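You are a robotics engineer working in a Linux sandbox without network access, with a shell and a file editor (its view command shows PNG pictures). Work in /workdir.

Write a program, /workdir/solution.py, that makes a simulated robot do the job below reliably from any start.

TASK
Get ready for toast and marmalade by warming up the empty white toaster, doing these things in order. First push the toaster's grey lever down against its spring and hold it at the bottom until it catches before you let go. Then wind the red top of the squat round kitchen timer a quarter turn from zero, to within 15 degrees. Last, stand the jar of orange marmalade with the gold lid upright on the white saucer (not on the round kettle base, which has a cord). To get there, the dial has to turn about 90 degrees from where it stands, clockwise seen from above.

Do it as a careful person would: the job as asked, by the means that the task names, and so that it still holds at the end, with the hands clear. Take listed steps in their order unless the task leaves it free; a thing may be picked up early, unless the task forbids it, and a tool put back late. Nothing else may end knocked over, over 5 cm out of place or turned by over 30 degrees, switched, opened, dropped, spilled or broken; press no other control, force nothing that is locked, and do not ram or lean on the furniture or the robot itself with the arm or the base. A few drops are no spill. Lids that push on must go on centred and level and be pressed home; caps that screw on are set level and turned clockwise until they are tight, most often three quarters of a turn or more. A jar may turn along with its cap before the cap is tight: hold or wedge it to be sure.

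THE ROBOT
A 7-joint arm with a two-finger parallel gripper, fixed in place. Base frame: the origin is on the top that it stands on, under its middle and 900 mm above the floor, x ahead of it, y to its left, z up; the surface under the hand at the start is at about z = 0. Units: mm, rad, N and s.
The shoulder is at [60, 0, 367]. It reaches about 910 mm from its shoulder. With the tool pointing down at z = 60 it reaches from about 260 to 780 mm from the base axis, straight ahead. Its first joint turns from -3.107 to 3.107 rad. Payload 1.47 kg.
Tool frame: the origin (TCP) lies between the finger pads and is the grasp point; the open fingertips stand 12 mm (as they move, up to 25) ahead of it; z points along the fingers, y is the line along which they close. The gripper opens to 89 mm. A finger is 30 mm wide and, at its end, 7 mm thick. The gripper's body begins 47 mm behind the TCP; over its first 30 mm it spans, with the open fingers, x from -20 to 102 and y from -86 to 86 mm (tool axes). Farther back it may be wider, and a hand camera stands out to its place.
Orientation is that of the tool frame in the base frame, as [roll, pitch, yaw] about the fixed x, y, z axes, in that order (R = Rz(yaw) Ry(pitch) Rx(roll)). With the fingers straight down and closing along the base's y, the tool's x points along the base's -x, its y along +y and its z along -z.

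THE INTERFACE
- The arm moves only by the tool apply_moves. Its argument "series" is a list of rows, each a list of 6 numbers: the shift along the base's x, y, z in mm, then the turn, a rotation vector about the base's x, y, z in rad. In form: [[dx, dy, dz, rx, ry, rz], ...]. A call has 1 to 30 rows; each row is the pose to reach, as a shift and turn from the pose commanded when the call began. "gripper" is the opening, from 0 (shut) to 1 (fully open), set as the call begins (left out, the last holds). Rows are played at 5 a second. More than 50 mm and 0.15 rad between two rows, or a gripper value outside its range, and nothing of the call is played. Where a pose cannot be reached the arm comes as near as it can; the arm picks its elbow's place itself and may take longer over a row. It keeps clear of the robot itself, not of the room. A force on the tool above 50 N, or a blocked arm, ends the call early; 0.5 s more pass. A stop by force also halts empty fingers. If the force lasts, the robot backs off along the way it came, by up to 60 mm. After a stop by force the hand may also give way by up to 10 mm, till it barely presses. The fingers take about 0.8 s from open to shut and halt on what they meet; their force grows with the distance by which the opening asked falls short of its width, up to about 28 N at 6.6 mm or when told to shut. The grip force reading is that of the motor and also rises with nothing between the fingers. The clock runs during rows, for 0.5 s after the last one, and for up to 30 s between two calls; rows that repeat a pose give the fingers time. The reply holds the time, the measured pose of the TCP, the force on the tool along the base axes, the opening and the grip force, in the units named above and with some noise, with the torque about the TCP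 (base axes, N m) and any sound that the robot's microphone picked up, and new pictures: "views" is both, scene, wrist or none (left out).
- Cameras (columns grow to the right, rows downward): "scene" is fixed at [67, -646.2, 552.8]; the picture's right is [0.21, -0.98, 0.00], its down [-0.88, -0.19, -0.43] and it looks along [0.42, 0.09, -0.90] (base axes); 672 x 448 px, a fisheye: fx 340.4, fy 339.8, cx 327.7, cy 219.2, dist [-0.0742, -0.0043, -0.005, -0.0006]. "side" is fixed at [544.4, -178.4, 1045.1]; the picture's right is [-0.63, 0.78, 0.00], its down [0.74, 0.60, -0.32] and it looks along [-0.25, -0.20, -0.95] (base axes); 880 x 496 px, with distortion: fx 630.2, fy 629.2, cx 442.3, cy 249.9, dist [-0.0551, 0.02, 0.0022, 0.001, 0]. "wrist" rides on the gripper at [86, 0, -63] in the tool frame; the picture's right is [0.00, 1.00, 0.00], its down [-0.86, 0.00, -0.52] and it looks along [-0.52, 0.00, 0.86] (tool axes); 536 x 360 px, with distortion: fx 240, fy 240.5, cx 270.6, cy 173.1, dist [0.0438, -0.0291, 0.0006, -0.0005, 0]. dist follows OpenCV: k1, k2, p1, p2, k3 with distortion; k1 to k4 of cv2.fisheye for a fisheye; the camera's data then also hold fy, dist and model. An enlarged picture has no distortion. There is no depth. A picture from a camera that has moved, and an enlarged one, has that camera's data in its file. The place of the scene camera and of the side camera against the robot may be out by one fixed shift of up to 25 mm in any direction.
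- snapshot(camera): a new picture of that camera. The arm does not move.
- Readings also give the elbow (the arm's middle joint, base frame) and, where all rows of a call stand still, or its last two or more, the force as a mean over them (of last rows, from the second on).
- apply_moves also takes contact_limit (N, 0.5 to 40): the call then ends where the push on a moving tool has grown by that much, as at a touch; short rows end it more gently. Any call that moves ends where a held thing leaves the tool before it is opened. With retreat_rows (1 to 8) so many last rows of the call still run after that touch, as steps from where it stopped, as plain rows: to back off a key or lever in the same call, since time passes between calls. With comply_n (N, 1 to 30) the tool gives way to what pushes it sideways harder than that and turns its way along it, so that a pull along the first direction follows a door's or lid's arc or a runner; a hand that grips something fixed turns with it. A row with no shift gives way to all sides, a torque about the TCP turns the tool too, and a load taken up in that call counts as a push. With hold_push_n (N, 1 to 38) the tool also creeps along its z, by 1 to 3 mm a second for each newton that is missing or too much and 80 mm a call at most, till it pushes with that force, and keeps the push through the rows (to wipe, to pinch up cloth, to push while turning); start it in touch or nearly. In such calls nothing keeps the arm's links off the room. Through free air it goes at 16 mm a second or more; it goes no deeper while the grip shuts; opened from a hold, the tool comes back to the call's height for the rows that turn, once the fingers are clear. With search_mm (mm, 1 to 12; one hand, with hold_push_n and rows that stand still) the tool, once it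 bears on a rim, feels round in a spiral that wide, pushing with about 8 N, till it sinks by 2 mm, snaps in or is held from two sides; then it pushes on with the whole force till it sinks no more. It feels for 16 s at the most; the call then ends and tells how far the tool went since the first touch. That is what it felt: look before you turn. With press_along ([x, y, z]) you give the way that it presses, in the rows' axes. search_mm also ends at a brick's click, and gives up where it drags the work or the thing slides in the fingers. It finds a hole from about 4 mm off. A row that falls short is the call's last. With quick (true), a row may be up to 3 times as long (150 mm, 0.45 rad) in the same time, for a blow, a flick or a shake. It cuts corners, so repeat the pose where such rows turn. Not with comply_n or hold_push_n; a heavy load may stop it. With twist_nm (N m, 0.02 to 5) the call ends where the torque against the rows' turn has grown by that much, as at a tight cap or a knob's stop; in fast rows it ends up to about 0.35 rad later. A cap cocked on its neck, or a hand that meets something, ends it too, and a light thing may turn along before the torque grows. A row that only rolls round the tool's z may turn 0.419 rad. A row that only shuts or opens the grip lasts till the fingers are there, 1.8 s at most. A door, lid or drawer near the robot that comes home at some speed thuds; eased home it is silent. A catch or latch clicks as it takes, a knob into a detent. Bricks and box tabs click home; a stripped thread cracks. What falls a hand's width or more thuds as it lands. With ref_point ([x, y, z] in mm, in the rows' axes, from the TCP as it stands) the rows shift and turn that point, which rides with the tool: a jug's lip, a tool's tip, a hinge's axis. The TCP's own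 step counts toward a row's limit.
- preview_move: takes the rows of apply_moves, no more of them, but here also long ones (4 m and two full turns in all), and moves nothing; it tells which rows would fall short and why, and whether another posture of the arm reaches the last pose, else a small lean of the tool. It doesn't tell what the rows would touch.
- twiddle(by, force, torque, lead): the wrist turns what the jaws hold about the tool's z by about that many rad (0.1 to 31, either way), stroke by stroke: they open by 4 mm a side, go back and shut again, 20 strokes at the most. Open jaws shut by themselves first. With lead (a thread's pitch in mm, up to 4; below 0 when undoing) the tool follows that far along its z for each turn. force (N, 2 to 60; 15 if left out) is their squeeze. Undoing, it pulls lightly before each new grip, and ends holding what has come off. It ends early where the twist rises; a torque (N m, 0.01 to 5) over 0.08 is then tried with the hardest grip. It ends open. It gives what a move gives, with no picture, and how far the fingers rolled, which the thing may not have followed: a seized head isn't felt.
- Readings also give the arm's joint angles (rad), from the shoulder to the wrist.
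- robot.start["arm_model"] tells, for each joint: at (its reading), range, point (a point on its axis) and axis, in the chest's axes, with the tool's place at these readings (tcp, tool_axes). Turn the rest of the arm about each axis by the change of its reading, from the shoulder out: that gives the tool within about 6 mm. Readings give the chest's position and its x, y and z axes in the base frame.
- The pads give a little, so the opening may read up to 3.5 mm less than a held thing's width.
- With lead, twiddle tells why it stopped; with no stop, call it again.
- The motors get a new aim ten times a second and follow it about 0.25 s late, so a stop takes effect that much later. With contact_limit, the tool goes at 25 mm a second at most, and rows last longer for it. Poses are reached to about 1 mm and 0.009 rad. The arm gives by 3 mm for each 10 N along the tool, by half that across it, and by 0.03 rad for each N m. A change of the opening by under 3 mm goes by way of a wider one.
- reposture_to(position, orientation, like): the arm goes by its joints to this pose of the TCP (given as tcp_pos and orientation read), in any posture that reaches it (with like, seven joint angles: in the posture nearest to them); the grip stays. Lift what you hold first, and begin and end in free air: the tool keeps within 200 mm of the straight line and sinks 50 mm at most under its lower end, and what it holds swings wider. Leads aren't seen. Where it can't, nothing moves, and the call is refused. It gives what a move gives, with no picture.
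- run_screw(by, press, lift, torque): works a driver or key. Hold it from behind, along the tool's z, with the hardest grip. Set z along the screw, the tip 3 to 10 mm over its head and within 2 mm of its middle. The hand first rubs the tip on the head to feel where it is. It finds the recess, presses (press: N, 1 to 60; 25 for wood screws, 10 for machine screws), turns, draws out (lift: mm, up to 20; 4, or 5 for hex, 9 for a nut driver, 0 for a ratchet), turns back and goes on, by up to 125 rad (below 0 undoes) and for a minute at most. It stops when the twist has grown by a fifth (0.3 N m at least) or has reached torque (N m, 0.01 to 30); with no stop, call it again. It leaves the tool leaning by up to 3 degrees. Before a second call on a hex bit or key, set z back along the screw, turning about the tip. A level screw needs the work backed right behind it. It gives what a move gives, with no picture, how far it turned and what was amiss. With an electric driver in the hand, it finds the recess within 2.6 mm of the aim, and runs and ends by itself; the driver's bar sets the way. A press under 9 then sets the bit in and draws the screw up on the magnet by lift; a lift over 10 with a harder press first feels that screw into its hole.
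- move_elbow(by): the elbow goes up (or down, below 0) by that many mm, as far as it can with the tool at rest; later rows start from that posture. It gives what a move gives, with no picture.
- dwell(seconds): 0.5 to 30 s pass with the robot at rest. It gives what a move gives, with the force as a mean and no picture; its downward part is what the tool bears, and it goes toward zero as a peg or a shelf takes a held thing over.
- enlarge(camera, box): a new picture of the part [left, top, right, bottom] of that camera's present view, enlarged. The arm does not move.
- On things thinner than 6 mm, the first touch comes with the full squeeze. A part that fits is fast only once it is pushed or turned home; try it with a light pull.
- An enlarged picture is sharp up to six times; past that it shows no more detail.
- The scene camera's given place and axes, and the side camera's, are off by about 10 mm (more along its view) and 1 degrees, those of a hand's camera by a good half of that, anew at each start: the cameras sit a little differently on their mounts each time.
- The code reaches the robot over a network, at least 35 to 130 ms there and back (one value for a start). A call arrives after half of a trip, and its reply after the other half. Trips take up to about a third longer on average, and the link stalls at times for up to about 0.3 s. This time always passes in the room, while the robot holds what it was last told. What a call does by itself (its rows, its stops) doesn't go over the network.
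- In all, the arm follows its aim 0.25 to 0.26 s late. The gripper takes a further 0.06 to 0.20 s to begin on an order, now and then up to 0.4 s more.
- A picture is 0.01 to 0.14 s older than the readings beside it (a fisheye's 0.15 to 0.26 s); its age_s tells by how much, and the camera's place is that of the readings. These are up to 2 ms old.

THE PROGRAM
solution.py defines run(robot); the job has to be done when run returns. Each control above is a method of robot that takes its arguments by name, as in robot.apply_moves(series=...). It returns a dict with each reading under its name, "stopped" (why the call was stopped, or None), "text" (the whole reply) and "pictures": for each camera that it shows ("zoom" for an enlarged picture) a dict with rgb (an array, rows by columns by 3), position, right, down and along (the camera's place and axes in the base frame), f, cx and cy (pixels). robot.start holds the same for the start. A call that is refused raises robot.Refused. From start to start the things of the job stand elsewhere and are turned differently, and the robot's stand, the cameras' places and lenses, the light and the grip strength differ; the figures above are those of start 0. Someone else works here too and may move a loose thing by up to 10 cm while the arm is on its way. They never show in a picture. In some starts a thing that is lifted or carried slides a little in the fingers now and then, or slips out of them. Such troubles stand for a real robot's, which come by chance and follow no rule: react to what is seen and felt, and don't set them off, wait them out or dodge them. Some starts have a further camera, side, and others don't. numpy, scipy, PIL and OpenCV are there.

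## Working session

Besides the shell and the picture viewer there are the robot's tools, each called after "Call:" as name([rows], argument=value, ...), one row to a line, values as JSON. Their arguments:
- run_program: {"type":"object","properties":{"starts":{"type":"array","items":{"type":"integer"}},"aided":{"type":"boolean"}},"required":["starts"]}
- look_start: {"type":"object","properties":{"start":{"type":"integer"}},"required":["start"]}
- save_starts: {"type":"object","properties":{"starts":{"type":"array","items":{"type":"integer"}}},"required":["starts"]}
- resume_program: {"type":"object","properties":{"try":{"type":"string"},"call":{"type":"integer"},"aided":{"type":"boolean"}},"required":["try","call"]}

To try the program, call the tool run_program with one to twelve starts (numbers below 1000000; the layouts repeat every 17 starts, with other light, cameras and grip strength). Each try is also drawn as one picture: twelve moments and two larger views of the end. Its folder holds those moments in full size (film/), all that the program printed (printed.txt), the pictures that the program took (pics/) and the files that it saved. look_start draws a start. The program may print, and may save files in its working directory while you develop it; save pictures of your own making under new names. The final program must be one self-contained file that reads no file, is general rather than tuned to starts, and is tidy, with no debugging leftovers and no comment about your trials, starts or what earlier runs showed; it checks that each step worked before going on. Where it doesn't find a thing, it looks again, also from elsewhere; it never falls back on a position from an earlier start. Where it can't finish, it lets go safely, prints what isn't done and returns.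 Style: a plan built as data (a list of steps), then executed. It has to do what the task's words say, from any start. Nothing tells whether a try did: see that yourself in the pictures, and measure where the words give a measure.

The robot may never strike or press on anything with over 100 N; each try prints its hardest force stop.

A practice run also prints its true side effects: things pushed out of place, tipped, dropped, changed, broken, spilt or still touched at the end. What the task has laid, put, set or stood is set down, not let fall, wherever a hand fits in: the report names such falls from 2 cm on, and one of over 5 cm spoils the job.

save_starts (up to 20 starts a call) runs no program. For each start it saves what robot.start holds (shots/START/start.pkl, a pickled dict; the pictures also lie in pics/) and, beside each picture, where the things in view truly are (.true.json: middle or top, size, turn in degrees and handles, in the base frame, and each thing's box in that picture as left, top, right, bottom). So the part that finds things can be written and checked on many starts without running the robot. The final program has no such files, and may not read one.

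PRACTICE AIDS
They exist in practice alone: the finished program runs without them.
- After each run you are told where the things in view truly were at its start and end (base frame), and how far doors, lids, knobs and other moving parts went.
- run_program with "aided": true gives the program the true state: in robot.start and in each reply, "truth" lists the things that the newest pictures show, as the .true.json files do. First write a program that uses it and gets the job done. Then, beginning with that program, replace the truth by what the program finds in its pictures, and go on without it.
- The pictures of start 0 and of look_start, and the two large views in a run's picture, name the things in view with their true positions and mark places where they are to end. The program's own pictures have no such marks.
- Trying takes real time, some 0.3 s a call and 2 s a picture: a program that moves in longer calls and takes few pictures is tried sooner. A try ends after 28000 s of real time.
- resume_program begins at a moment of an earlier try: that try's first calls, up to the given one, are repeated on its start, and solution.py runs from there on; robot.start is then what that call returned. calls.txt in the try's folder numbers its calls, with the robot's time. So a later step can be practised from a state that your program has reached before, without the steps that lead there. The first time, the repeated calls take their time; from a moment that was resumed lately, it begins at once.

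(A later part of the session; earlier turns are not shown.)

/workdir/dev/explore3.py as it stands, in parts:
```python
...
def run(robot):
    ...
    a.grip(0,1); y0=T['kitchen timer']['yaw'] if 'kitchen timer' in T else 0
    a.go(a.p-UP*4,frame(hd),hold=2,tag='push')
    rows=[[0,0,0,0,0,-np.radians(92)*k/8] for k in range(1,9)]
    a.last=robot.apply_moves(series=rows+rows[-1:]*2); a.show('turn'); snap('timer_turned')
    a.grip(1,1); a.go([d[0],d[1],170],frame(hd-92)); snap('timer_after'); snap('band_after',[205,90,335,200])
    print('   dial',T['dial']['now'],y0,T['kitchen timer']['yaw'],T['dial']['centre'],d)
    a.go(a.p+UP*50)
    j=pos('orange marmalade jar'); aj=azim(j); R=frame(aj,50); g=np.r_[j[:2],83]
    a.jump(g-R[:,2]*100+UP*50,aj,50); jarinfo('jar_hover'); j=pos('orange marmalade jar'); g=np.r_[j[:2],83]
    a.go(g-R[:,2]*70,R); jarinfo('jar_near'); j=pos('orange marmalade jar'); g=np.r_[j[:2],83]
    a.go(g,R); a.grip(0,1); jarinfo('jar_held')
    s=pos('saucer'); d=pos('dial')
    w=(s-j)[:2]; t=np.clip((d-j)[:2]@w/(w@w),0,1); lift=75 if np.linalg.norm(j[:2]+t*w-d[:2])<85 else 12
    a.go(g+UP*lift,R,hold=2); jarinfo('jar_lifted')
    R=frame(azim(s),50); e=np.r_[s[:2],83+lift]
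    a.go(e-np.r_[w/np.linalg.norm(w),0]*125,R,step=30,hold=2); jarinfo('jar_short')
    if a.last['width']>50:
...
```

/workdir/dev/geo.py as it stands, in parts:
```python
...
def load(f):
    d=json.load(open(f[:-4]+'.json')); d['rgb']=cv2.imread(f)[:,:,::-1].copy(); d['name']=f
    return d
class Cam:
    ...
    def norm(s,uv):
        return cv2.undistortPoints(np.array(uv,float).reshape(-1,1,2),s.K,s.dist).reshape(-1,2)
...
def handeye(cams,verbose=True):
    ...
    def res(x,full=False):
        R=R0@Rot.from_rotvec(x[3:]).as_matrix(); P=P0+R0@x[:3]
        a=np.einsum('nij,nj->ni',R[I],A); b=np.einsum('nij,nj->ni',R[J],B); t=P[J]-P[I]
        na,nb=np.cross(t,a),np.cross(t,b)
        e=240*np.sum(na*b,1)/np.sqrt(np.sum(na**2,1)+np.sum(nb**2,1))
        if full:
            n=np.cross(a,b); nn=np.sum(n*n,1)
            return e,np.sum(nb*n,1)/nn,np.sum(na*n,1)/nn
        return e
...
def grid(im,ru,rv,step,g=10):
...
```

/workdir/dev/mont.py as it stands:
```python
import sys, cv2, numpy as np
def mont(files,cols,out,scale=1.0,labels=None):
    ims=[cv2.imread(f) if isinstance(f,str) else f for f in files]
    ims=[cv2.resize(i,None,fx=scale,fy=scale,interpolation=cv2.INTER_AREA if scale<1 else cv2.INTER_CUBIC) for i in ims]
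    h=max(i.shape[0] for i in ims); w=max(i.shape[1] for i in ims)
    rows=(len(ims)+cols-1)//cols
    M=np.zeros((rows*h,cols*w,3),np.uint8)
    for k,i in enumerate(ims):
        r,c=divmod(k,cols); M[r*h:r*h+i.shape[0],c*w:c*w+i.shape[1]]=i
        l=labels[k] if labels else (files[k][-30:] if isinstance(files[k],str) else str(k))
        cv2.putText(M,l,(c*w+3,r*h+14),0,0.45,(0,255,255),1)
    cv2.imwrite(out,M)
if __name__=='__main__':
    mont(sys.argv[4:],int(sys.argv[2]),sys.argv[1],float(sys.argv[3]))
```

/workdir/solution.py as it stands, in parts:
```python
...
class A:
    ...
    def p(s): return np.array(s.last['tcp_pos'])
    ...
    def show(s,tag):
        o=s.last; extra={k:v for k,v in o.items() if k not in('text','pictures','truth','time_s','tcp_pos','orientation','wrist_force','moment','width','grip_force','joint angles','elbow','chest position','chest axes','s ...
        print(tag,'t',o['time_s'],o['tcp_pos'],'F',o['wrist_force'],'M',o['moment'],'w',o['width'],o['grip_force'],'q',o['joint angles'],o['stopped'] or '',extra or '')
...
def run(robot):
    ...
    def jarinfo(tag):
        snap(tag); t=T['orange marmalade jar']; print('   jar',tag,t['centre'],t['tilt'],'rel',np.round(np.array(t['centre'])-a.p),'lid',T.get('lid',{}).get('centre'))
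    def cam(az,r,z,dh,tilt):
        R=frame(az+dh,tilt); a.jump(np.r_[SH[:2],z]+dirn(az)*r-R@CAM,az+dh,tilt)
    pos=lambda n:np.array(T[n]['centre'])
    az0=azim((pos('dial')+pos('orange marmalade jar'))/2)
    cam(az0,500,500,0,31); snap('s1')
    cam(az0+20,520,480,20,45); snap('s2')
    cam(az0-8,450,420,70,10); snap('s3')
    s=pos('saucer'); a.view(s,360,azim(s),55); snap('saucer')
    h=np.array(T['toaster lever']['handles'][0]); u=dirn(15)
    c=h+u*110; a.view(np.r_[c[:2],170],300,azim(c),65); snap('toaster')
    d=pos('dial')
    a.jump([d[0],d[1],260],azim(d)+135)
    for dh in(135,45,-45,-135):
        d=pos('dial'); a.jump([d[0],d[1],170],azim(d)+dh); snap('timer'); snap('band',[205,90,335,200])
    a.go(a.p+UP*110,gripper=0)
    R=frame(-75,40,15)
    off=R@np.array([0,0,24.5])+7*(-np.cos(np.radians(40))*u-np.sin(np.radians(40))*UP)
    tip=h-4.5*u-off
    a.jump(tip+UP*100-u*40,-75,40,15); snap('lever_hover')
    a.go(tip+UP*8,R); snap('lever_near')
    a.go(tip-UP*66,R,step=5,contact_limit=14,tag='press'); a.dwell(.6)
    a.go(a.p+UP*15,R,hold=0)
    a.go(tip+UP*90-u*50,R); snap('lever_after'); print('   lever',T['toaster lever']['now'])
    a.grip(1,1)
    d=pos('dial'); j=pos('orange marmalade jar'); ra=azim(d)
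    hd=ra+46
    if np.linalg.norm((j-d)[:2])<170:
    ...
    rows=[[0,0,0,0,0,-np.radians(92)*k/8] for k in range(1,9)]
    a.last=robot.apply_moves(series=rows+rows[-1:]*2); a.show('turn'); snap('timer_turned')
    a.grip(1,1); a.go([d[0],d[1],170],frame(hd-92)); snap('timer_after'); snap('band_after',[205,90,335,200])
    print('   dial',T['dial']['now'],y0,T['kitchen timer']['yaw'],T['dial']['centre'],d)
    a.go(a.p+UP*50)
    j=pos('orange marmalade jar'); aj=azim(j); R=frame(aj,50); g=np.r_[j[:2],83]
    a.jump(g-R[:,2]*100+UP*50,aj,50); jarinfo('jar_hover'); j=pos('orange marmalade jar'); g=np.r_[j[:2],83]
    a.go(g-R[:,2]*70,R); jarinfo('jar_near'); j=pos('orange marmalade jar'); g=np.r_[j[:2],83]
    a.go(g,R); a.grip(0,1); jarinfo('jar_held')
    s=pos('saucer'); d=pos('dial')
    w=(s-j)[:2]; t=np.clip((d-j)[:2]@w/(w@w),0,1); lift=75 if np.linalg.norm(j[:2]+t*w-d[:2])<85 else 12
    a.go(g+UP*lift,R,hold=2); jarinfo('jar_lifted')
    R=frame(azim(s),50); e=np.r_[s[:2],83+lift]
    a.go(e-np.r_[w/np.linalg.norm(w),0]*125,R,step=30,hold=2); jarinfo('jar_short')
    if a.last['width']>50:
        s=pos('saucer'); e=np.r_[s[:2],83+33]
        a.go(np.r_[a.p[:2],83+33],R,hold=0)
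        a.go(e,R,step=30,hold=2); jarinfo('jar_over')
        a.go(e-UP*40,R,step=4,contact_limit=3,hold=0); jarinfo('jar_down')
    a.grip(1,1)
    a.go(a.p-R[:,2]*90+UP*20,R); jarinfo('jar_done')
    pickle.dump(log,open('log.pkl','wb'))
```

```bash
cd /workdir
cat > dev/p1_vision.py <<'E'
"""Warm up the toaster, wind the kitchen timer a quarter turn, stand the marmalade on the saucer.

The toaster pops up by itself and the timer runs down, so everything is found and
measured first; the three actions then follow each other with short looks between.
Lengths are in mm and angles in degrees unless a name says otherwise.
"""
from collections import namedtuple
from itertools import combinations

import cv2
import numpy as np
from scipy.optimize import least_squares
from scipy.spatial import Delaunay
from scipy.spatial.transform import Rotation

UP = np.array([0.0, 0.0, 1.0])

# The things' shapes. An outline is a list of (height, radius) rings.
DIAL_OUTLINE = [(45.0, 31.0), (50.0, 31.0), (54.0, 31.0), (58.0, 27.5), (62.0, 22.0)]
LID_OUTLINE = [(93.0, 30.5), (99.0, 30.5), (105.0, 30.5), (107.0, 29.0)]
CAP_OUTLINE = [(182.0, 33.5), (195.0, 33.5), (206.0, 32.0)]
Cylinder = namedtuple("Cylinder", "radius height")
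BULK = {
    "timer": Cylinder(31.0, 62.0),
    "jar": Cylinder(36.0, 107.0),
    "saucer": Cylinder(75.0, 20.0),
    "kettle base": Cylinder(91.5, 23.0),
    "bottle": Cylinder(45.0, 210.0),
    "toaster": Cylinder(78.0, 190.0),
}
SAUCER_WELL_Z = 5.0
SLOT_Z, SLOT_LENGTH, SLOT_WIDTH, SLOT_SPACING = 180.0, 133.0, 26.0, 58.0
LEVER_AHEAD, FACE_AHEAD = 142.0, 128.0      # from the middle of the bread slots
LEVER_TOP, LEVER_TRAVEL = 148.0, 58.0
INDEX_HEIGHTS = np.arange(27.0, 33.1, 1.0)  # the red mark on the timer's body
SCALE_HEIGHTS = np.arange(36.0, 44.6, 0.5)  # the printed band on its dial


class Trouble(Exception):
    """A try at a step went wrong; the message says how."""


def direction(angle):
    """The level unit vector at that azimuth (or one for each of many)."""
    a = np.radians(angle)
    return np.stack([np.cos(a), np.sin(a), np.zeros_like(a)], axis=-1)


def azimuth(vector):
    return float(np.degrees(np.arctan2(vector[1], vector[0])))


def wrap(angle):
    return (angle + 180.0) % 360.0 - 180.0


def at_height(point, z):
    return np.array([point[0], point[1], z], dtype=float)


def apart(a, b):
    """Distance seen from above."""
    return float(np.hypot(a[0] - b[0], a[1] - b[1]))


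# ---------------------------------------------------------------- cameras

class View:
    """A picture with its camera; a mount correction (shift, turn in rad) may be put on it."""

    def __init__(self, picture, mount=np.zeros(6)):
        self.rgb = np.ascontiguousarray(picture["rgb"], dtype=np.uint8)
        self.f = float(picture["f"])
        self.matrix = np.array([[self.f, 0, picture["cx"]],
                                [0, picture.get("fy", self.f), picture["cy"]], [0, 0, 1.0]])
        self.dist = np.array(picture.get("dist", np.zeros(5)), dtype=float)
        self.fisheye = picture.get("model") == "fisheye"
        self.given_origin = np.array(picture["position"], dtype=float)
        axes = np.column_stack([picture["right"], picture["down"], picture["along"]])
        self.given_axes = Rotation.from_matrix(axes).as_matrix()
        self.remount(mount)

    def remount(self, mount):
        self.origin = self.given_origin + self.given_axes @ mount[:3]
        self.axes = self.given_axes @ Rotation.from_rotvec(mount[3:]).as_matrix()

    def own_rays(self, pixels):
        """Unit rays in the camera's own axes."""
        undistort = cv2.fisheye.undistortPoints if self.fisheye else cv2.undistortPoints
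        flat = undistort(np.array(pixels, dtype=float).reshape(-1, 1, 2), self.matrix, self.dist)
        rays = np.column_stack([flat.reshape(-1, 2), np.ones(len(flat))])
        return rays / np.linalg.norm(rays, axis=1, keepdims=True)

    def rays(self, pixels):
        return self.own_rays(pixels) @ self.axes.T

    def project(self, points):
        """Pixels of points, and which of them fall in the picture."""
        local = (np.asarray(points, dtype=float) - self.origin) @ self.axes
        depth = np.maximum(local[..., 2], 1e-3)
        x, y = local[..., 0] / depth, local[..., 1] / depth
        r2 = x * x + y * y
        k = self.dist
        if self.fisheye:
            r = np.sqrt(r2) + 1e-9
            t2 = np.arctan(r) ** 2
            gain = np.arctan(r) / r * (1 + t2 * (k[0] + t2 * (k[1] + t2 * (k[2] + t2 * k[3]))))
            x, y, valid = x * gain, y * gain, r2 < 9
        else:
            valid = r2 < 2.2
            r2 = np.minimum(r2, 2.2)
            gain = 1 + r2 * (k[0] + r2 * (k[1] + r2 * k[4]))
            x, y = (x * gain + 2 * k[2] * x * y + k[3] * (r2 + 2 * x * x),
                    y * gain + 2 * k[3] * x * y + k[2] * (r2 + 2 * y * y))
        pixels = np.stack([x, y], axis=-1) * np.diag(self.matrix)[:2] + self.matrix[:2, 2]
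        size = np.array(self.rgb.shape[1::-1])
        return pixels, valid & np.all((pixels >= 1) & (pixels <= size - 2), axis=-1)

    def sample(self, points):
        """Colours at a rows-by-columns array of points, and which of them are in the picture."""
        pixels, inside = self.project(points)
        pixels = np.where(inside[..., None], pixels, 0).astype(np.float32)
        colours = cv2.remap(self.rgb, pixels[..., 0], pixels[..., 1], cv2.INTER_LINEAR)
        return colours.astype(np.float32), inside

    def plan(self, centre, half, z, step):
        """The level plane at height z seen from above: its points, colours and visibility."""
        ticks = np.arange(-half, half + step / 2, step)
        x, y = np.meshgrid(centre[0] + ticks, centre[1] + ticks)
        points = np.stack([x, y, np.full_like(x, z)], axis=-1)
        return (points, *self.sample(points))


def calibrate_mount(views):
    """How the hand's camera really sits: the correction that makes rays to matched spots meet."""
    sift = cv2.SIFT_create(contrastThreshold=0.015)
    spots = []
    for view in views:
        keys, codes = sift.detectAndCompute(cv2.cvtColor(view.rgb, cv2.COLOR_RGB2GRAY), None)
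        spots.append((view.own_rays([k.pt for k in keys]), codes) if len(keys) > 2 else None)
    pairs = []
    for i, j in combinations(range(len(views)), 2):
        if spots[i] and spots[j] and np.linalg.norm(views[i].given_origin - views[j].given_origin) > 40:
            for best, second in cv2.BFMatcher().knnMatch(spots[i][1], spots[j][1], k=2):
                if best.distance < 0.75 * second.distance:
                    pairs.append((i, j, spots[i][0][best.queryIdx], spots[j][0][best.trainIdx]))
    if len(pairs) < 40:
        raise Trouble("the hand's pictures have too little in common to calibrate its camera")
    first, second, first_rays, second_rays = map(np.array, zip(*pairs))
    given_axes = np.array([view.given_axes for view in views])
    given_origins = np.array([view.given_origin for view in views])

    def misses(mount):
        """By how many pixels each pair of rays misses, and how far off they pass each other."""
        axes = given_axes @ Rotation.from_rotvec(mount[3:]).as_matrix()
        origins = given_origins + given_axes @ mount[:3]
        a = np.einsum("nij,nj->ni", axes[first], first_rays)
        b = np.einsum("nij,nj->ni", axes[second], second_rays)
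        base = origins[second] - origins[first]
        across_a, across_b, normal = np.cross(base, a), np.cross(base, b), np.cross(a, b)
        miss = views[0].f * np.sum(across_a * b, 1) / np.sqrt(np.sum(across_a ** 2 + across_b ** 2, 1))
        ranges = np.minimum(np.sum(across_a * normal, 1), np.sum(across_b * normal, 1))
        return miss, ranges / (np.sum(normal ** 2, 1) + 1e-12)

    mount, spread = np.zeros(6), np.array([6.0, 6.0, 6.0, 0.01, 0.01, 0.01])
    for gate, scale in ((20.0, 3.0), (4.0, 1.0), (2.0, 0.5)):
        miss, ranges = misses(mount)
        use = (np.abs(miss) < gate) & (ranges > 140) & (ranges < 3000)
        mount = least_squares(lambda m: np.append(misses(m)[0][use], 0.3 * m / spread), mount,
                              loss="cauchy", f_scale=scale, x_scale=spread).x
    return mount


# ---------------------------------------------------------------- finding things

def balanced(rgb):
    """The colour channels, scaled so that the counter and the like come out white."""
    rgb = cv2.GaussianBlur(rgb, (0, 0), 0.7).astype(np.float32)
    some = rgb[::4, ::4].reshape(-1, 3)
    pale = some[(some.min(1) > 0.62 * some.max(1)) & (some.max(1) < 250)]
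    if len(pale) < 200:
        pale = some
    white = np.median(pale[pale.sum(1) >= np.median(pale.sum(1))], axis=0)
    return np.moveaxis(rgb / np.maximum(white, 1.0), -1, 0)


def is_red(r, g, b):
    return (r > 1.6 * g) & (r > 0.16) & (g - b < 0.13 * (r - b))


def is_gold(r, g, b):
    return (b < 0.58 * g) & (r > 0.16) & (g - b > 0.5 * (r - b)) & (r > 0.98 * g)


def is_blue(r, g, b):
    return (b > 1.9 * r) & (b > 1.35 * g) & (b > 0.2)


COLOURED = {"timer": (is_red, DIAL_OUTLINE), "jar": (is_gold, LID_OUTLINE), "bottle": (is_blue, CAP_OUTLINE)}


def patch_edges(view, colour):
    """The edge pixels of each patch of that colour, less those on the picture's border."""
    mask = colour(*balanced(view.rgb)).astype(np.uint8)
    mask = cv2.morphologyEx(mask, cv2.MORPH_CLOSE, np.ones((3, 3), np.uint8))
    mask = cv2.morphologyEx(mask, cv2.MORPH_OPEN, np.ones((3, 3), np.uint8))
    size = np.array(mask.shape[::-1])
    for contour in cv2.findContours(mask, cv2.RETR_EXTERNAL, cv2.CHAIN_APPROX_NONE)[0]:
        edge = contour[:, 0, :].astype(float)
        edge = edge[np.all((edge > 1) & (edge < size - 2), axis=1)]
        if len(edge) >= 30 and cv2.contourArea(contour) > 100:
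            yield edge[::len(edge) // 120 + 1], cv2.contourArea(contour)


def fit_outline(view, edge, outline, guess, free_height=False):
    """The foot of the upright round thing with that outline, and the share of its girth that fits."""
    rays = view.rays(edge)
    rays[:, 2] = np.minimum(rays[:, 2], -0.05)
    heights, radii = np.array(outline).T

    def spokes(foot):
        reach = (heights[:, None] + (foot[2] if free_height else guess[2]) - view.origin[2]) / rays[:, 2]
        offsets = view.origin[:2] + reach[..., None] * rays[:, :2] - foot[:2]
        gaps = (np.linalg.norm(offsets, axis=-1) - radii[:, None]) * view.f / np.abs(reach)
        return gaps.min(axis=0), offsets[len(heights) // 2]

    foot = np.array(guess[:3 if free_height else 2], dtype=float)
    girth = view.f * radii.max() / np.linalg.norm(at_height(guess, guess[2] + heights[0]) - view.origin)
    for scale in (0.15 * girth, 1.0):
        foot = least_squares(lambda p: spokes(p)[0], foot, loss="cauchy", f_scale=scale, max_nfev=25).x
    gaps, offsets = spokes(foot)
    good = offsets[np.abs(gaps) < 1.5 + 0.03 * girth]
    sectors = np.unique(np.floor(np.degrees(np.arctan2(good[:, 1], good[:, 0])) / 15))
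    return (foot if free_height else at_height(foot, guess[2])), len(sectors) / 24


def find_coloured(view, name, z=0.0):
    """Where things with the top of the timer, the jar or the bottle stand, if they stand at height z."""
    colour, outline = COLOURED[name]
    height, radius = outline[len(outline) // 2]
    found = []
    for edge, area in patch_edges(view, colour):
        ray = view.rays([(edge.min(axis=0) + edge.max(axis=0)) / 2])[0]
        reach = (z + height - view.origin[2]) / min(ray[2], -1e-3)
        if ray[2] > -0.3 or not 0 < reach < 1600:
            continue
        if not 0.3 < area / (np.pi * (view.f * radius / reach) ** 2) < 3.5:
            continue
        foot, share = fit_outline(view, edge, outline, at_height(view.origin + reach * ray, z))
        if share >= 0.55:
            found.append(foot)
    return found


def find_held_jar(view, guess):
    """The foot of the jar that is near the guess, at whatever height it hangs; None if not seen."""
    edges = sorted(patch_edges(view, is_gold), key=lambda patch: -patch[1])
    for edge, _ in edges[:2]:
        foot, share = fit_outline(view, edge, LID_OUTLINE, guess, free_height=True)
        if share >= 0.4 and np.linalg.norm(foot - guess) < 45:
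            return foot
    return None


def ring_scores(grey, inside, radii):
    """For each radius (in cells), how well the edges round each cell follow a circle: 0 to 1."""
    grey = cv2.GaussianBlur(np.log(grey + 10), (0, 0), 0.8)
    slope = cv2.Sobel(grey, cv2.CV_32F, 1, 0) + 1j * cv2.Sobel(grey, cv2.CV_32F, 0, 1)
    field = slope ** 2 / (np.abs(slope) ** 2 + 0.15 ** 2)
    field *= cv2.erode(inside.astype(np.uint8), np.ones((7, 7), np.uint8))
    for radius in radii:
        ticks = np.arange(-int(radius) - 3, int(radius) + 4)
        spoke = ticks[None, :] + 1j * ticks[:, None]
        weight = np.exp(-0.5 * ((np.abs(spoke) - radius) / 0.8) ** 2)
        kernel = weight / weight.sum() * np.exp(2j * np.angle(spoke))
        yield sum(cv2.filter2D(part(field).astype(np.float32), -1, part(kernel).astype(np.float32),
                               borderType=cv2.BORDER_CONSTANT) for part in (np.real, np.imag))


def fit_saucer_rim(view, guess, reach=7.0):
    """The saucer's middle from where its white glaze ends, and the share of the rim that fits."""
    radius, z = BULK["saucer"]
    spokes = direction(np.arange(0.0, 360.0, 3.0))
    middle, share = np.array(guess[:2], dtype=float), 0.0
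    for half in (reach, 3.5):
        steps = np.arange(radius - 2 - half, radius - 2 + half, 0.5)
        colours, inside = view.sample(at_height(middle, z) + steps[None, :, None] * spokes[:, None, :])
        blue = cv2.GaussianBlur(colours[..., 2], (5, 1), 1.0)
        fall = (blue[:, :-2] - blue[:, 2:]) / (blue[:, :-2] + 30)
        use = inside.all(axis=1) & (fall.max(axis=1) > 0.02) & (blue[:, 0] > 0.55 * np.percentile(blue[:, 0], 85))
        if use.sum() < 15:
            return at_height(middle, 0.0), 0.0
        first = np.argmax(fall > 0.6 * fall.max(axis=1, keepdims=True), axis=1)
        rim = (middle + steps[first + 1, None] * spokes[:, :2])[use]
        fit = least_squares(lambda p: np.append(np.linalg.norm(rim - p[:2], axis=1) - p[2], 2 * (p[2] - radius + 3)),
                            [*middle, radius - 3], loss="cauchy", f_scale=1.0, max_nfev=25)
        middle, share = fit.x[:2], np.sum(np.abs(fit.fun[:-1]) < 1.5) / len(spokes)
    return at_height(middle, 0.0), share


def find_discs(view, centre, half):
    """The pale round things that lie flat in that square, told apart by their size."""
    step = 2.5
    points, colours, inside = view.plan(centre, half, 21.0, step)
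    grey = colours.mean(axis=-1)
    found = {"saucer": [], "kettle base": []}
    if not inside.any():
        return found
    small, large = ring_scores(grey, inside, [(BULK[name].radius - 1) / step for name in found])
    pale = cv2.blur(((grey > 0.5 * np.percentile(grey[inside], 80)) & inside).astype(np.float32), (41, 41)) > 0.5
    near_large = cv2.dilate(large, np.ones((9, 9), np.uint8))
    for name, score, likely in (("saucer", small, (small > 0.3) & (near_large < 0.6 * small)),
                                ("kettle base", large, large > 0.42)):
        peaks = likely & pale & (score >= cv2.dilate(score, np.ones((21, 21), np.uint8)))
        for point in points[peaks][np.argsort(-score[peaks])][:2]:
            middle, share = fit_saucer_rim(view, point) if name == "saucer" else (at_height(point, 0.0), 1.0)
            if share >= 0.4:
                found[name].append(middle)
    return found


def find_toasters(view, centre, half):
    """Pairs of dark bread slots in that square, as (x, y, azimuth from the lever's end to the far end)."""
    step = 1.5
    points, colours, inside = view.plan(centre, half, SLOT_Z, step)
    grey = np.where(inside, colours.mean(axis=-1), 0).astype(np.uint8)
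    around = cv2.morphologyEx(grey, cv2.MORPH_CLOSE, np.ones((31, 31), np.uint8))
    dark = ((grey < 0.5 * around) & (around > 40) & inside).astype(np.uint8)
    dark = cv2.morphologyEx(dark, cv2.MORPH_OPEN, np.ones((5, 5), np.uint8))
    count, labels, stats, _ = cv2.connectedComponentsWithStats(dark)
    slots = []
    for label in range(1, count):
        if 0.6 < stats[label, cv2.CC_STAT_AREA] * step ** 2 / (SLOT_LENGTH * SLOT_WIDTH) < 1.5:
            cells = points[labels == label][:, :2]
            spread, axes = np.linalg.eigh(np.cov(cells.T))
            width, length = np.sqrt(12 * spread)
            if abs(length - SLOT_LENGTH) < 16 and abs(width - SLOT_WIDTH) < 8:
                slots.append((cells.mean(axis=0), axes[:, 1]))
    found = []
    for (a, along_a), (b, along_b) in combinations(slots, 2):
        middle = (a + b) / 2
        along = along_a + along_b * np.sign(along_a @ along_b)
        along *= np.sign(along @ middle) / np.linalg.norm(along)
        if abs(along_a @ along_b) > 0.99 and abs(apart(a, b) - SLOT_SPACING) < 7 and abs((a - b) @ along) < 10:
            found.append(np.array([*middle, azimuth(along)]))
    return found


def slit_showing(view, toaster, low, high):
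    """How much of the lever's dark slit shows between those heights: 0 to 1."""
    face = at_height(toaster, 0.0) - FACE_AHEAD * direction(toaster[2])
    heights, sideways = np.arange(low, high, 1.0), np.arange(-12.0, 12.1, 0.5)
    colours, inside = view.sample(face + heights[:, None, None] * UP
                                  + sideways[None, :, None] * direction(toaster[2] + 90))
    grey = colours.mean(axis=-1)
    beside = np.minimum(grey[:, :8].max(axis=1), grey[:, -8:].max(axis=1))
    return float(np.mean(inside.all(axis=1) & (grey[:, 8:-8].min(axis=1) < 0.5 * beside)))


def unroll_timer(view, timer):
    """The timer's side, a column for each degree of azimuth: the ink on its scale,
    how squarely each column is seen, and the azimuth of the index mark (None if it doesn't show)."""
    angles = np.arange(360.0)
    heights = np.concatenate([INDEX_HEIGHTS, SCALE_HEIGHTS])
    ring = timer + BULK["timer"].radius * direction(angles)
    colours, inside = view.sample(ring[None, :, :] + heights[:, None, None] * UP)
    facing = np.clip(1 - np.abs(wrap(angles - azimuth(view.origin - timer))) / 58, 0, 1) * inside.all(axis=0)
    body, band = colours[:len(INDEX_HEIGHTS)], colours[len(INDEX_HEIGHTS):, :, 0]
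    paper = cv2.morphologyEx(np.tile(band, 3), cv2.MORPH_CLOSE, np.ones((1, 21), np.uint8))[:, 360:720]
    ink = 1 - band / np.maximum(paper, 1.0)
    redness = np.median((body[..., 0] - body[..., 1]) / (body[..., 0] + body[..., 1] + 10), axis=0)
    redness = (redness - (np.roll(redness, 7) + np.roll(redness, -7)) / 2) * (facing > 0.1)
    index = None
    if redness.max() > 0.1:
        near = np.argmax(redness) + np.arange(-3, 4)
        index = float(np.average(near, weights=np.maximum(redness[near % 360], 0)))
    return ink, facing, index


def scale_turn(reference, ink, facing):
    """How far clockwise the scale lies from the reference, and how well the two then agree."""
    seen = facing > 0.15
    shown = cv2.GaussianBlur(ink, (0, 0), 1.2)[:, seen].ravel()
    reference = cv2.GaussianBlur(np.tile(reference, 3), (0, 0), 1.2)[:, 360:720]
    return np.array([np.corrcoef(np.roll(reference, -turn, axis=1)[:, seen].ravel(), shown)[0, 1]
                     for turn in range(360)])
E
cat > dev/t3.py <<'E'
import pickle,glob,time,sys
from p1_vision import *
np.set_printoptions(precision=1,suppress=True,linewidth=200)
for f in sorted(glob.glob('../runs/005_*/log.pkl')):
    L=pickle.load(open(f,'rb')); print(f)
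    pre=[l for l in L if l['tag'] in('s1','s2','s3','saucer','toaster','timer','lever_hover')]
    t=time.process_time(); m=calibrate_mount([View(l['pic']) for l in pre]); dt=time.process_time()-t
    m3=calibrate_mount([View(l['pic']) for l in pre[:3]]);m9=calibrate_mount([View(l['pic']) for l in pre[:9]])
    fm=lambda m:np.r_[m[:3],np.degrees(m[3:])*10]
    print(' mount',fm(m),fm(m3),fm(m9),round(dt,1))
    pickle.dump(m,open(f[:-7]+'mount.pkl','wb'))
    out={}
    for l in L:
        v=View(l['pic'],m); T=l['truth']; tag=l['tag']
        def rep(name,c,true):
            for x in c:
                e=x[:2]-true[:2]
                out.setdefault(name,[]).append(f"{tag}:{e[0]:.1f},{e[1]:.1f}"+(f",{x[2]-true[2]:.1f}" if name in('toaster','held') else '') if np.hypot(*e)<30 else f"{tag}:FALSE{np.round(x[:2])}")
        if tag in('jar_held','jar_lifted','jar_short','jar_over','jar_down'):
            true=np.array(T['lid']['centre'])-[0,0,100]; x=find_held_jar(v,l['tcp']-[0,0,83]); rep('held',[] if x is None else [x],true)
        else:
            rep('timer',find_coloured(v,'timer'),np.array(T['dial']['centre']))
            rep('jar',find_coloured(v,'jar'),np.array(T.get('lid',T['orange marmalade jar'])['centre']))
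        if 'band' in tag: continue
        d=find_discs(v,[500,-450],480); rep('saucer',d['saucer'],np.array(T['saucer']['centre']))
        if tag[0]=='s':
            rep('kettle',d['kettle base'],np.array(L[-1]['truth']['kettle base']['centre']))
            rep('bottle',find_coloured(v,'bottle'),np.array(L[-1]['truth'].get('drink bottle cap',{'centre':[0,0]})['centre']))
        h=np.array(T['toaster lever']['handles'][0]); rep('toaster',[np.r_[x[:2]-LEVER_AHEAD*direction(x[2])[:2],x[2]] for x in find_toasters(v,[550,-450],480)],np.r_[h[:2],15])
    if len(sys.argv)>1 and f.split('/')[2].split('start')[1] not in sys.argv[1:]: continue
    for k,v in out.items(): print('  ',k,' '.join(v))
E
cd dev; python3 t3.py 1 3 6
```

```text
../runs/005_start1/log.pkl
 mount [ 5.3  2.  -2.8 -0.3  0.4  2.3] [ 3.3  4.6 -2.   0.5  0.9  2.1] [ 5.1  1.7 -1.7 -0.2  0.4  2.5] 1.1
   kettle s1:0.0,-1.0 s2:2.5,-1.0 s2:FALSE[ 572. -670.] saucer:FALSE[ 572. -680.]
   timer s3:0.2,1.1 timer:-0.1,-2.1 timer_after:-0.7,1.0
   saucer s3:FALSE[  88. -482.] jar_short:-3.1,0.8
   toaster lever_hover:-1.1,-2.9,0.0 lever_near:-6.9,-7.7,0.0
   held jar_held:-1.0,-1.1,-4.4 jar_lifted:-0.7,-0.4,-4.9
../runs/005_start3/log.pkl
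 mount [ 4.   0.  -3.  -3.1 -0.9  1.7] [ 1.4 -0.6  4.  -2.6  0.5  3.1] [ 2.9  0.7 -2.6 -2.9 -0.5  1.6] 0.8
   timer s1:0.8,-4.4 timer:-0.0,-3.1 band:0.6,-2.9 timer:1.1,1.2 timer:3.0,-1.8 timer_hover:-1.4,-0.8 timer_after:1.2,1.7
   kettle s1:3.5,-1.0 s1:FALSE[ 700. -432.] s2:3.5,-1.0 s2:FALSE[ 540. -642.] saucer:FALSE[ 538. -645.]
   toaster lever_hover:1.1,-2.8,0.0 lever_near:-5.5,-8.0,0.1
   saucer jar_near:-6.0,2.0 jar_held:-6.1,1.8 jar_lifted:-5.6,2.4 jar_short:-2.5,0.3
   held jar_held:0.4,-0.5,-4.2 jar_lifted:-0.4,-0.9,-4.3 jar_short:0.3,-0.2,-4.2 jar_over:0.2,-0.0,-3.8 jar_down:0.4,-0.5,-4.1
   jar jar_done:3.4,-4.8
../runs/005_start5/log.pkl
 mount [-3.7 -0.8  4.6 -1.9  0.4 -1. ] [-1.9 -2.4  2.2 -2.6 -0.6 -1.1] [-3.7 -0.7  4.6 -1.9  0.4 -1. ] 1.0
../runs/005_start6/log.pkl
 mount [-3.7 -6.8 -7.4 -4.2  0.4  1. ] [ -0.1 -11.7 -17.2  -7.1  -1.    0.6] [-3.7 -7.1 -7.  -4.2  0.4  1.2] 0.9
   timer s1:-1.6,2.2 s3:-1.2,2.5 timer:0.7,-1.9
   kettle s1:3.5,-17.0 s1:FALSE[ 540. -620.] s2:-16.5,3.0 s2:18.5,-4.5 saucer:FALSE[ 520. -620.]
   saucer s3:FALSE[  83. -450.] toaster:-0.0,3.2 jar_near:-5.3,3.5 jar_held:-4.9,2.2 jar_lifted:-3.8,1.2 jar_short:-1.9,0.6 jar_done:-0.3,0.2
   toaster lever_hover:2.0,-1.6,-0.2 lever_near:-3.8,-2.9,-0.8 lever_after:3.0,6.7,-2.2
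   held jar_held:-0.4,-0.7,-4.4 jar_lifted:-0.3,-0.5,-4.1 jar_short:-0.6,-0.9,-4.0 jar_over:-0.1,-0.2,-3.7 jar_down:-0.8,-0.4,-3.6
   jar jar_done:3.6,-4.9
../runs/005_start8/log.pkl
 mount [  0.8   2.6 -10.6  -2.    1.1   0.1] [-1.8  4.5  6.5  0.3  2.1  1.7] [  0.7   2.7 -10.6  -2.    1.1   0.1] 0.7
```

```bash
cd /workdir/dev; cat > t4.py <<'E'
import pickle,glob,time,sys
from p1_vision import *
from mont import mont
ims=[];lab=[]
for s,tags in (('1',['s1','s2','s3','saucer']),('6',['toaster','timer_near','jar_hover','jar_near']),('8',['s1','timer_hover','jar_near','jar_done'])):
    L=pickle.load(open(f'../runs/005_start{s}/log.pkl','rb'))
    for t in tags:
        l=[l for l in L if l['tag']==t][0]; im=l['pic']['rgb'][:,:,::-1].copy()
        v=View(l['pic'])
        for c,col in((is_red,(0,255,0)),(is_gold,(255,0,255))):
            for e,a in patch_edges(v,c):
                for x,y in e: im[int(y),int(x)]=col
        ims.append(im); lab.append(s+t)
mont(ims,4,'m.png',0.93,lab)
E
python3 t4.py
```

```text
(no output)
```

View /workdir/dev/m.png

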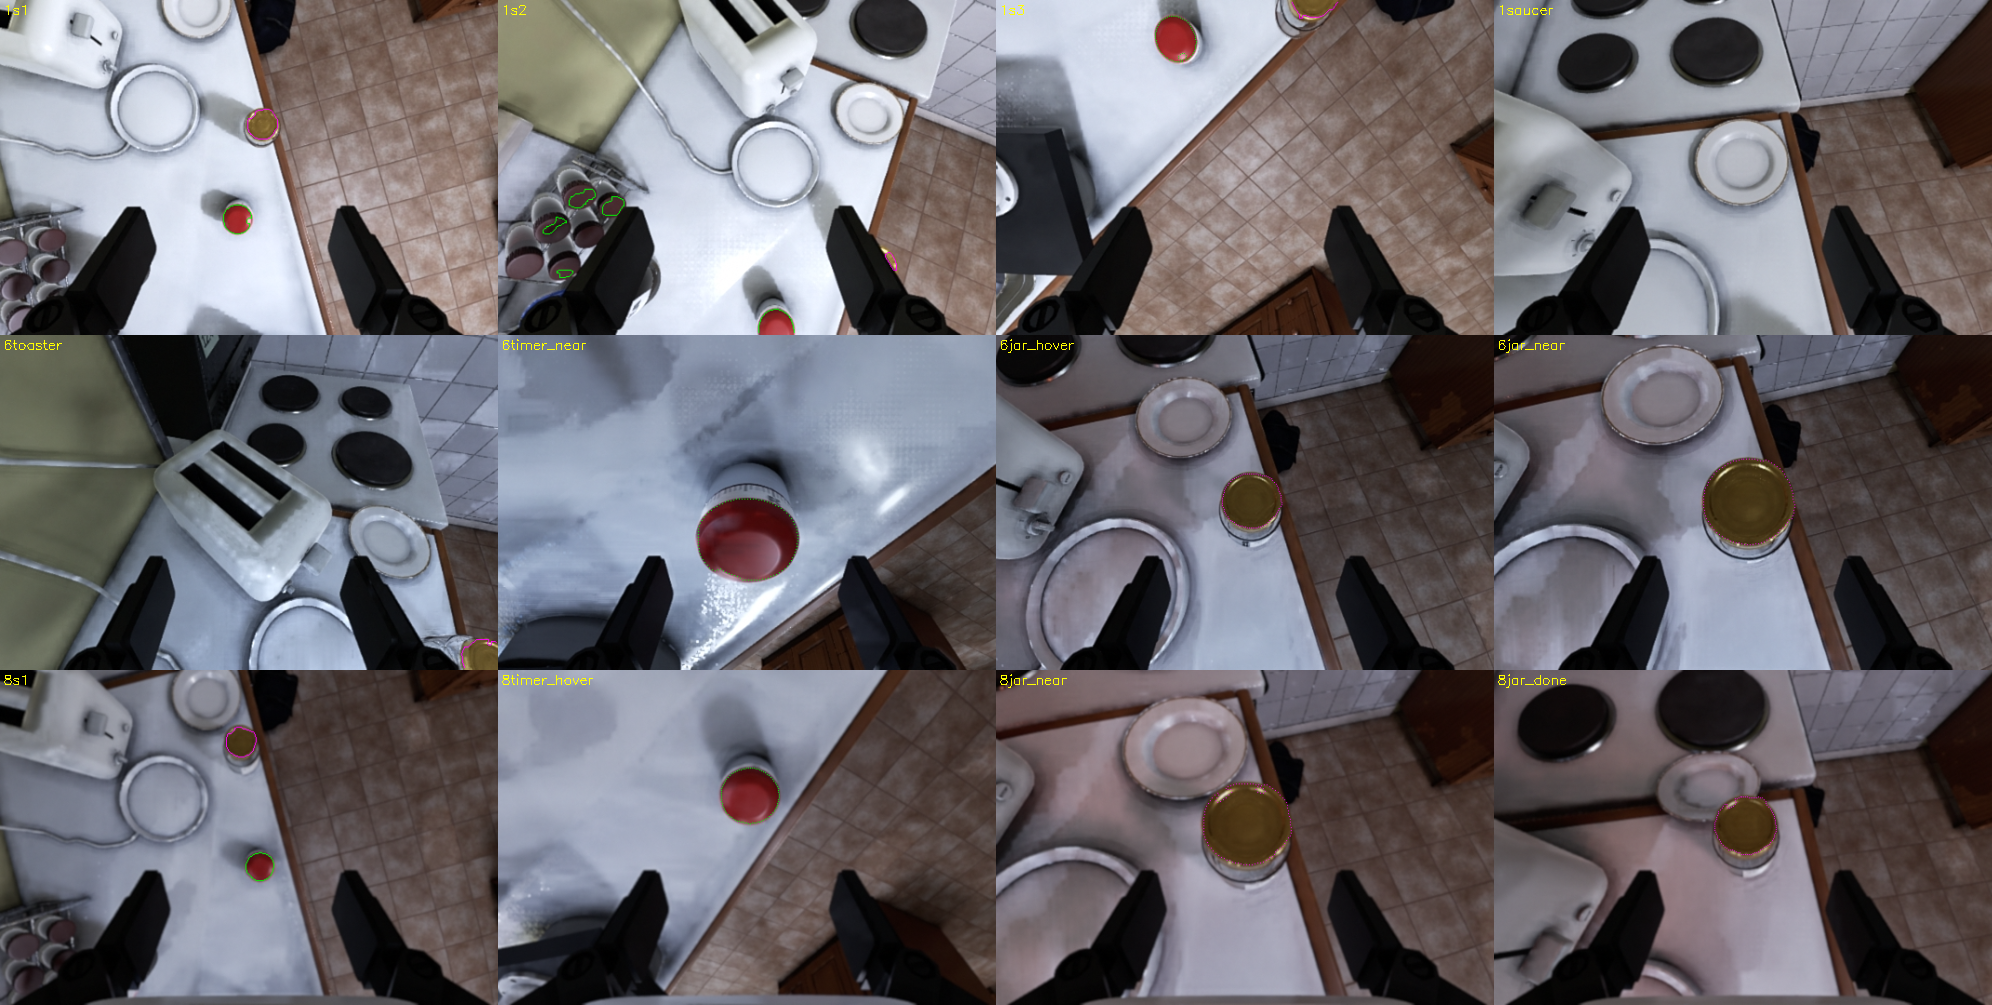

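```bash
cd /workdir/dev; cat > t5.py <<'E'
import pickle,glob,time,sys
from p1_vision import *
np.set_printoptions(precision=1,suppress=True,linewidth=200)
D={'timer':[],'jar':[]}; S=[];SL=[]
for f in sorted(glob.glob('../runs/005_*/log.pkl')):
    L=pickle.load(open(f,'rb')); m=pickle.load(open(f[:-7]+'mount.pkl','rb'))
    for l in L:
        v=View(l['pic'],m); T=l['truth']; tag=l['tag']
        for n,tn,z,tags in(('timer','dial',52,('s1','s3','timer','band','timer_hover','timer_near','timer_after','band_after')),('jar','lid',100,('s1','jar_hover','jar_near','jar_held','jar_lifted','jar_short','jar_done'))):
            if tag in tags and tn in T:
                c=np.array(T[tn]['centre']); px=v.project(c)[0]
                E=[e for e,a in patch_edges(v,COLOURED[n][0]) if np.linalg.norm(e.mean(0)-px)<0.4*np.ptp(e[:,0])]
                if E: D[n].append((v,E[0],c-[0,0,48 if n=='timer' else 100],tag))
        if tag in('s2','saucer','jar_hover','jar_near','jar_short','toaster'):
            c=np.array(T['saucer']['centre']); S.append((v,c,tag))
        if tag in('toaster','lever_hover'): SL.append((v,np.array(T['toaster lever']['handles'][0]),tag))
def gaps(v,e,foot,out):
    r=v.rays(e); h,ra=np.array(out).T
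    t=(h[:,None]+foot[2]-v.origin[2])/r[:,2]; o=v.origin[:2]+t[...,None]*r[:,:2]-foot[:2]
    return (np.linalg.norm(o,axis=-1)-ra[:,None]).min(0),t[0]/v.f
for n,x0,mk in(('timer',[45,31,53,58,27,62,21,0],lambda p:[(p[0],p[1]),(p[2],p[1]),(p[3],p[4]),(p[5],p[6])]),('jar',[93,30.5,105,30,0],lambda p:[(p[0],p[1]),(p[2],p[3])])):
    def res(p,each=False):
        R=[]
        for v,e,c,tag in D[n]:
            g,s=gaps(v,e,c,mk(p)); R.append(g+p[-1]*s)
        return R if each else np.concatenate(R)
    p=least_squares(res,x0,loss='cauchy',f_scale=1).x; print(n,p,np.median(abs(res(p))))
    by={}
    for (v,e,c,tag),r in zip(D[n],res(p,True)): by.setdefault(tag,[]).append(np.median(r))
    for k in by: print('  ',k,np.array(by[k])[:8])
from geo import grid
from mont import mont
ims=[]
for v,h,tag in SL[:6]:
    U,V=np.meshgrid(np.arange(40,240,.5),np.arange(-60,60,.5))
    im=v.sample(at_height(h,180)+U[...,None]*direction(15)+V[...,None]*direction(105))[0].astype(np.uint8)[:,:,::-1].copy()
    ims.append(grid(im,(40,240),(-60,60),.5,20))
for v,c,tag in S[:12]:
    A,Rr=np.meshgrid(np.arange(0,360,.9)+azimuth(v.origin-c),np.arange(35,95,.25))
    im=v.sample(at_height(c,20)+Rr[...,None]*direction(A))[0].astype(np.uint8)[:,:,::-1].copy()
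    ims.append(grid(im,(0,36),(35,95),.25,10))
mont(ims,4,'m.png',1,[t[2] for t in SL[:6]+S[:12]])
E
python3 t5.py
```

```text
timer [49.1 31.1 49.5 56.5 28.2 56.1 27.2  1.1] 0.8909570581833435
   s1 [-0.4  0.3  1.1 -0.1 -0.2]
   s3 [-0.5 -0.5 -0.3  0.  -0.4]
   timer [-0.3 -0.3  0.2  0.2  0.5  0.5 -0.1  0. ]
   band [-0.2 -0.2  0.2  0.2  0.2  0.3 -0.1 -0.1]
   timer_hover [ 0.   0.6  0.2 -0.2 -0.6]
   timer_near [-1.2  0.4  0.  -0.5 -0.8]
   timer_after [-0.  -0.1  0.3 -0.3 -0.5]
   band_after [-0.  -0.2 -0.1  0.1 -0.2]
jar [375.5 -19.4 108.   27.3   1.5] 0.9001278708420177
   s1 [-0.7 -0.3  1.5 -0.1 -0.3]
   jar_hover [-0.1 -0.2  0.2 -0.1 -0.8]
   jar_near [ 0.1 -0.5  0.2 -0.5 -1.1]
   jar_held [-0.3  0.   0.7  0.1 -0.5]
   jar_lifted [-0.8 -0.4  0.8  0.3 -0.6]
   jar_done [-0.6  0.1  0.2 -0.1 -0.6]
   jar_short [ 0.2  0.5  0.5 -0.4]
```

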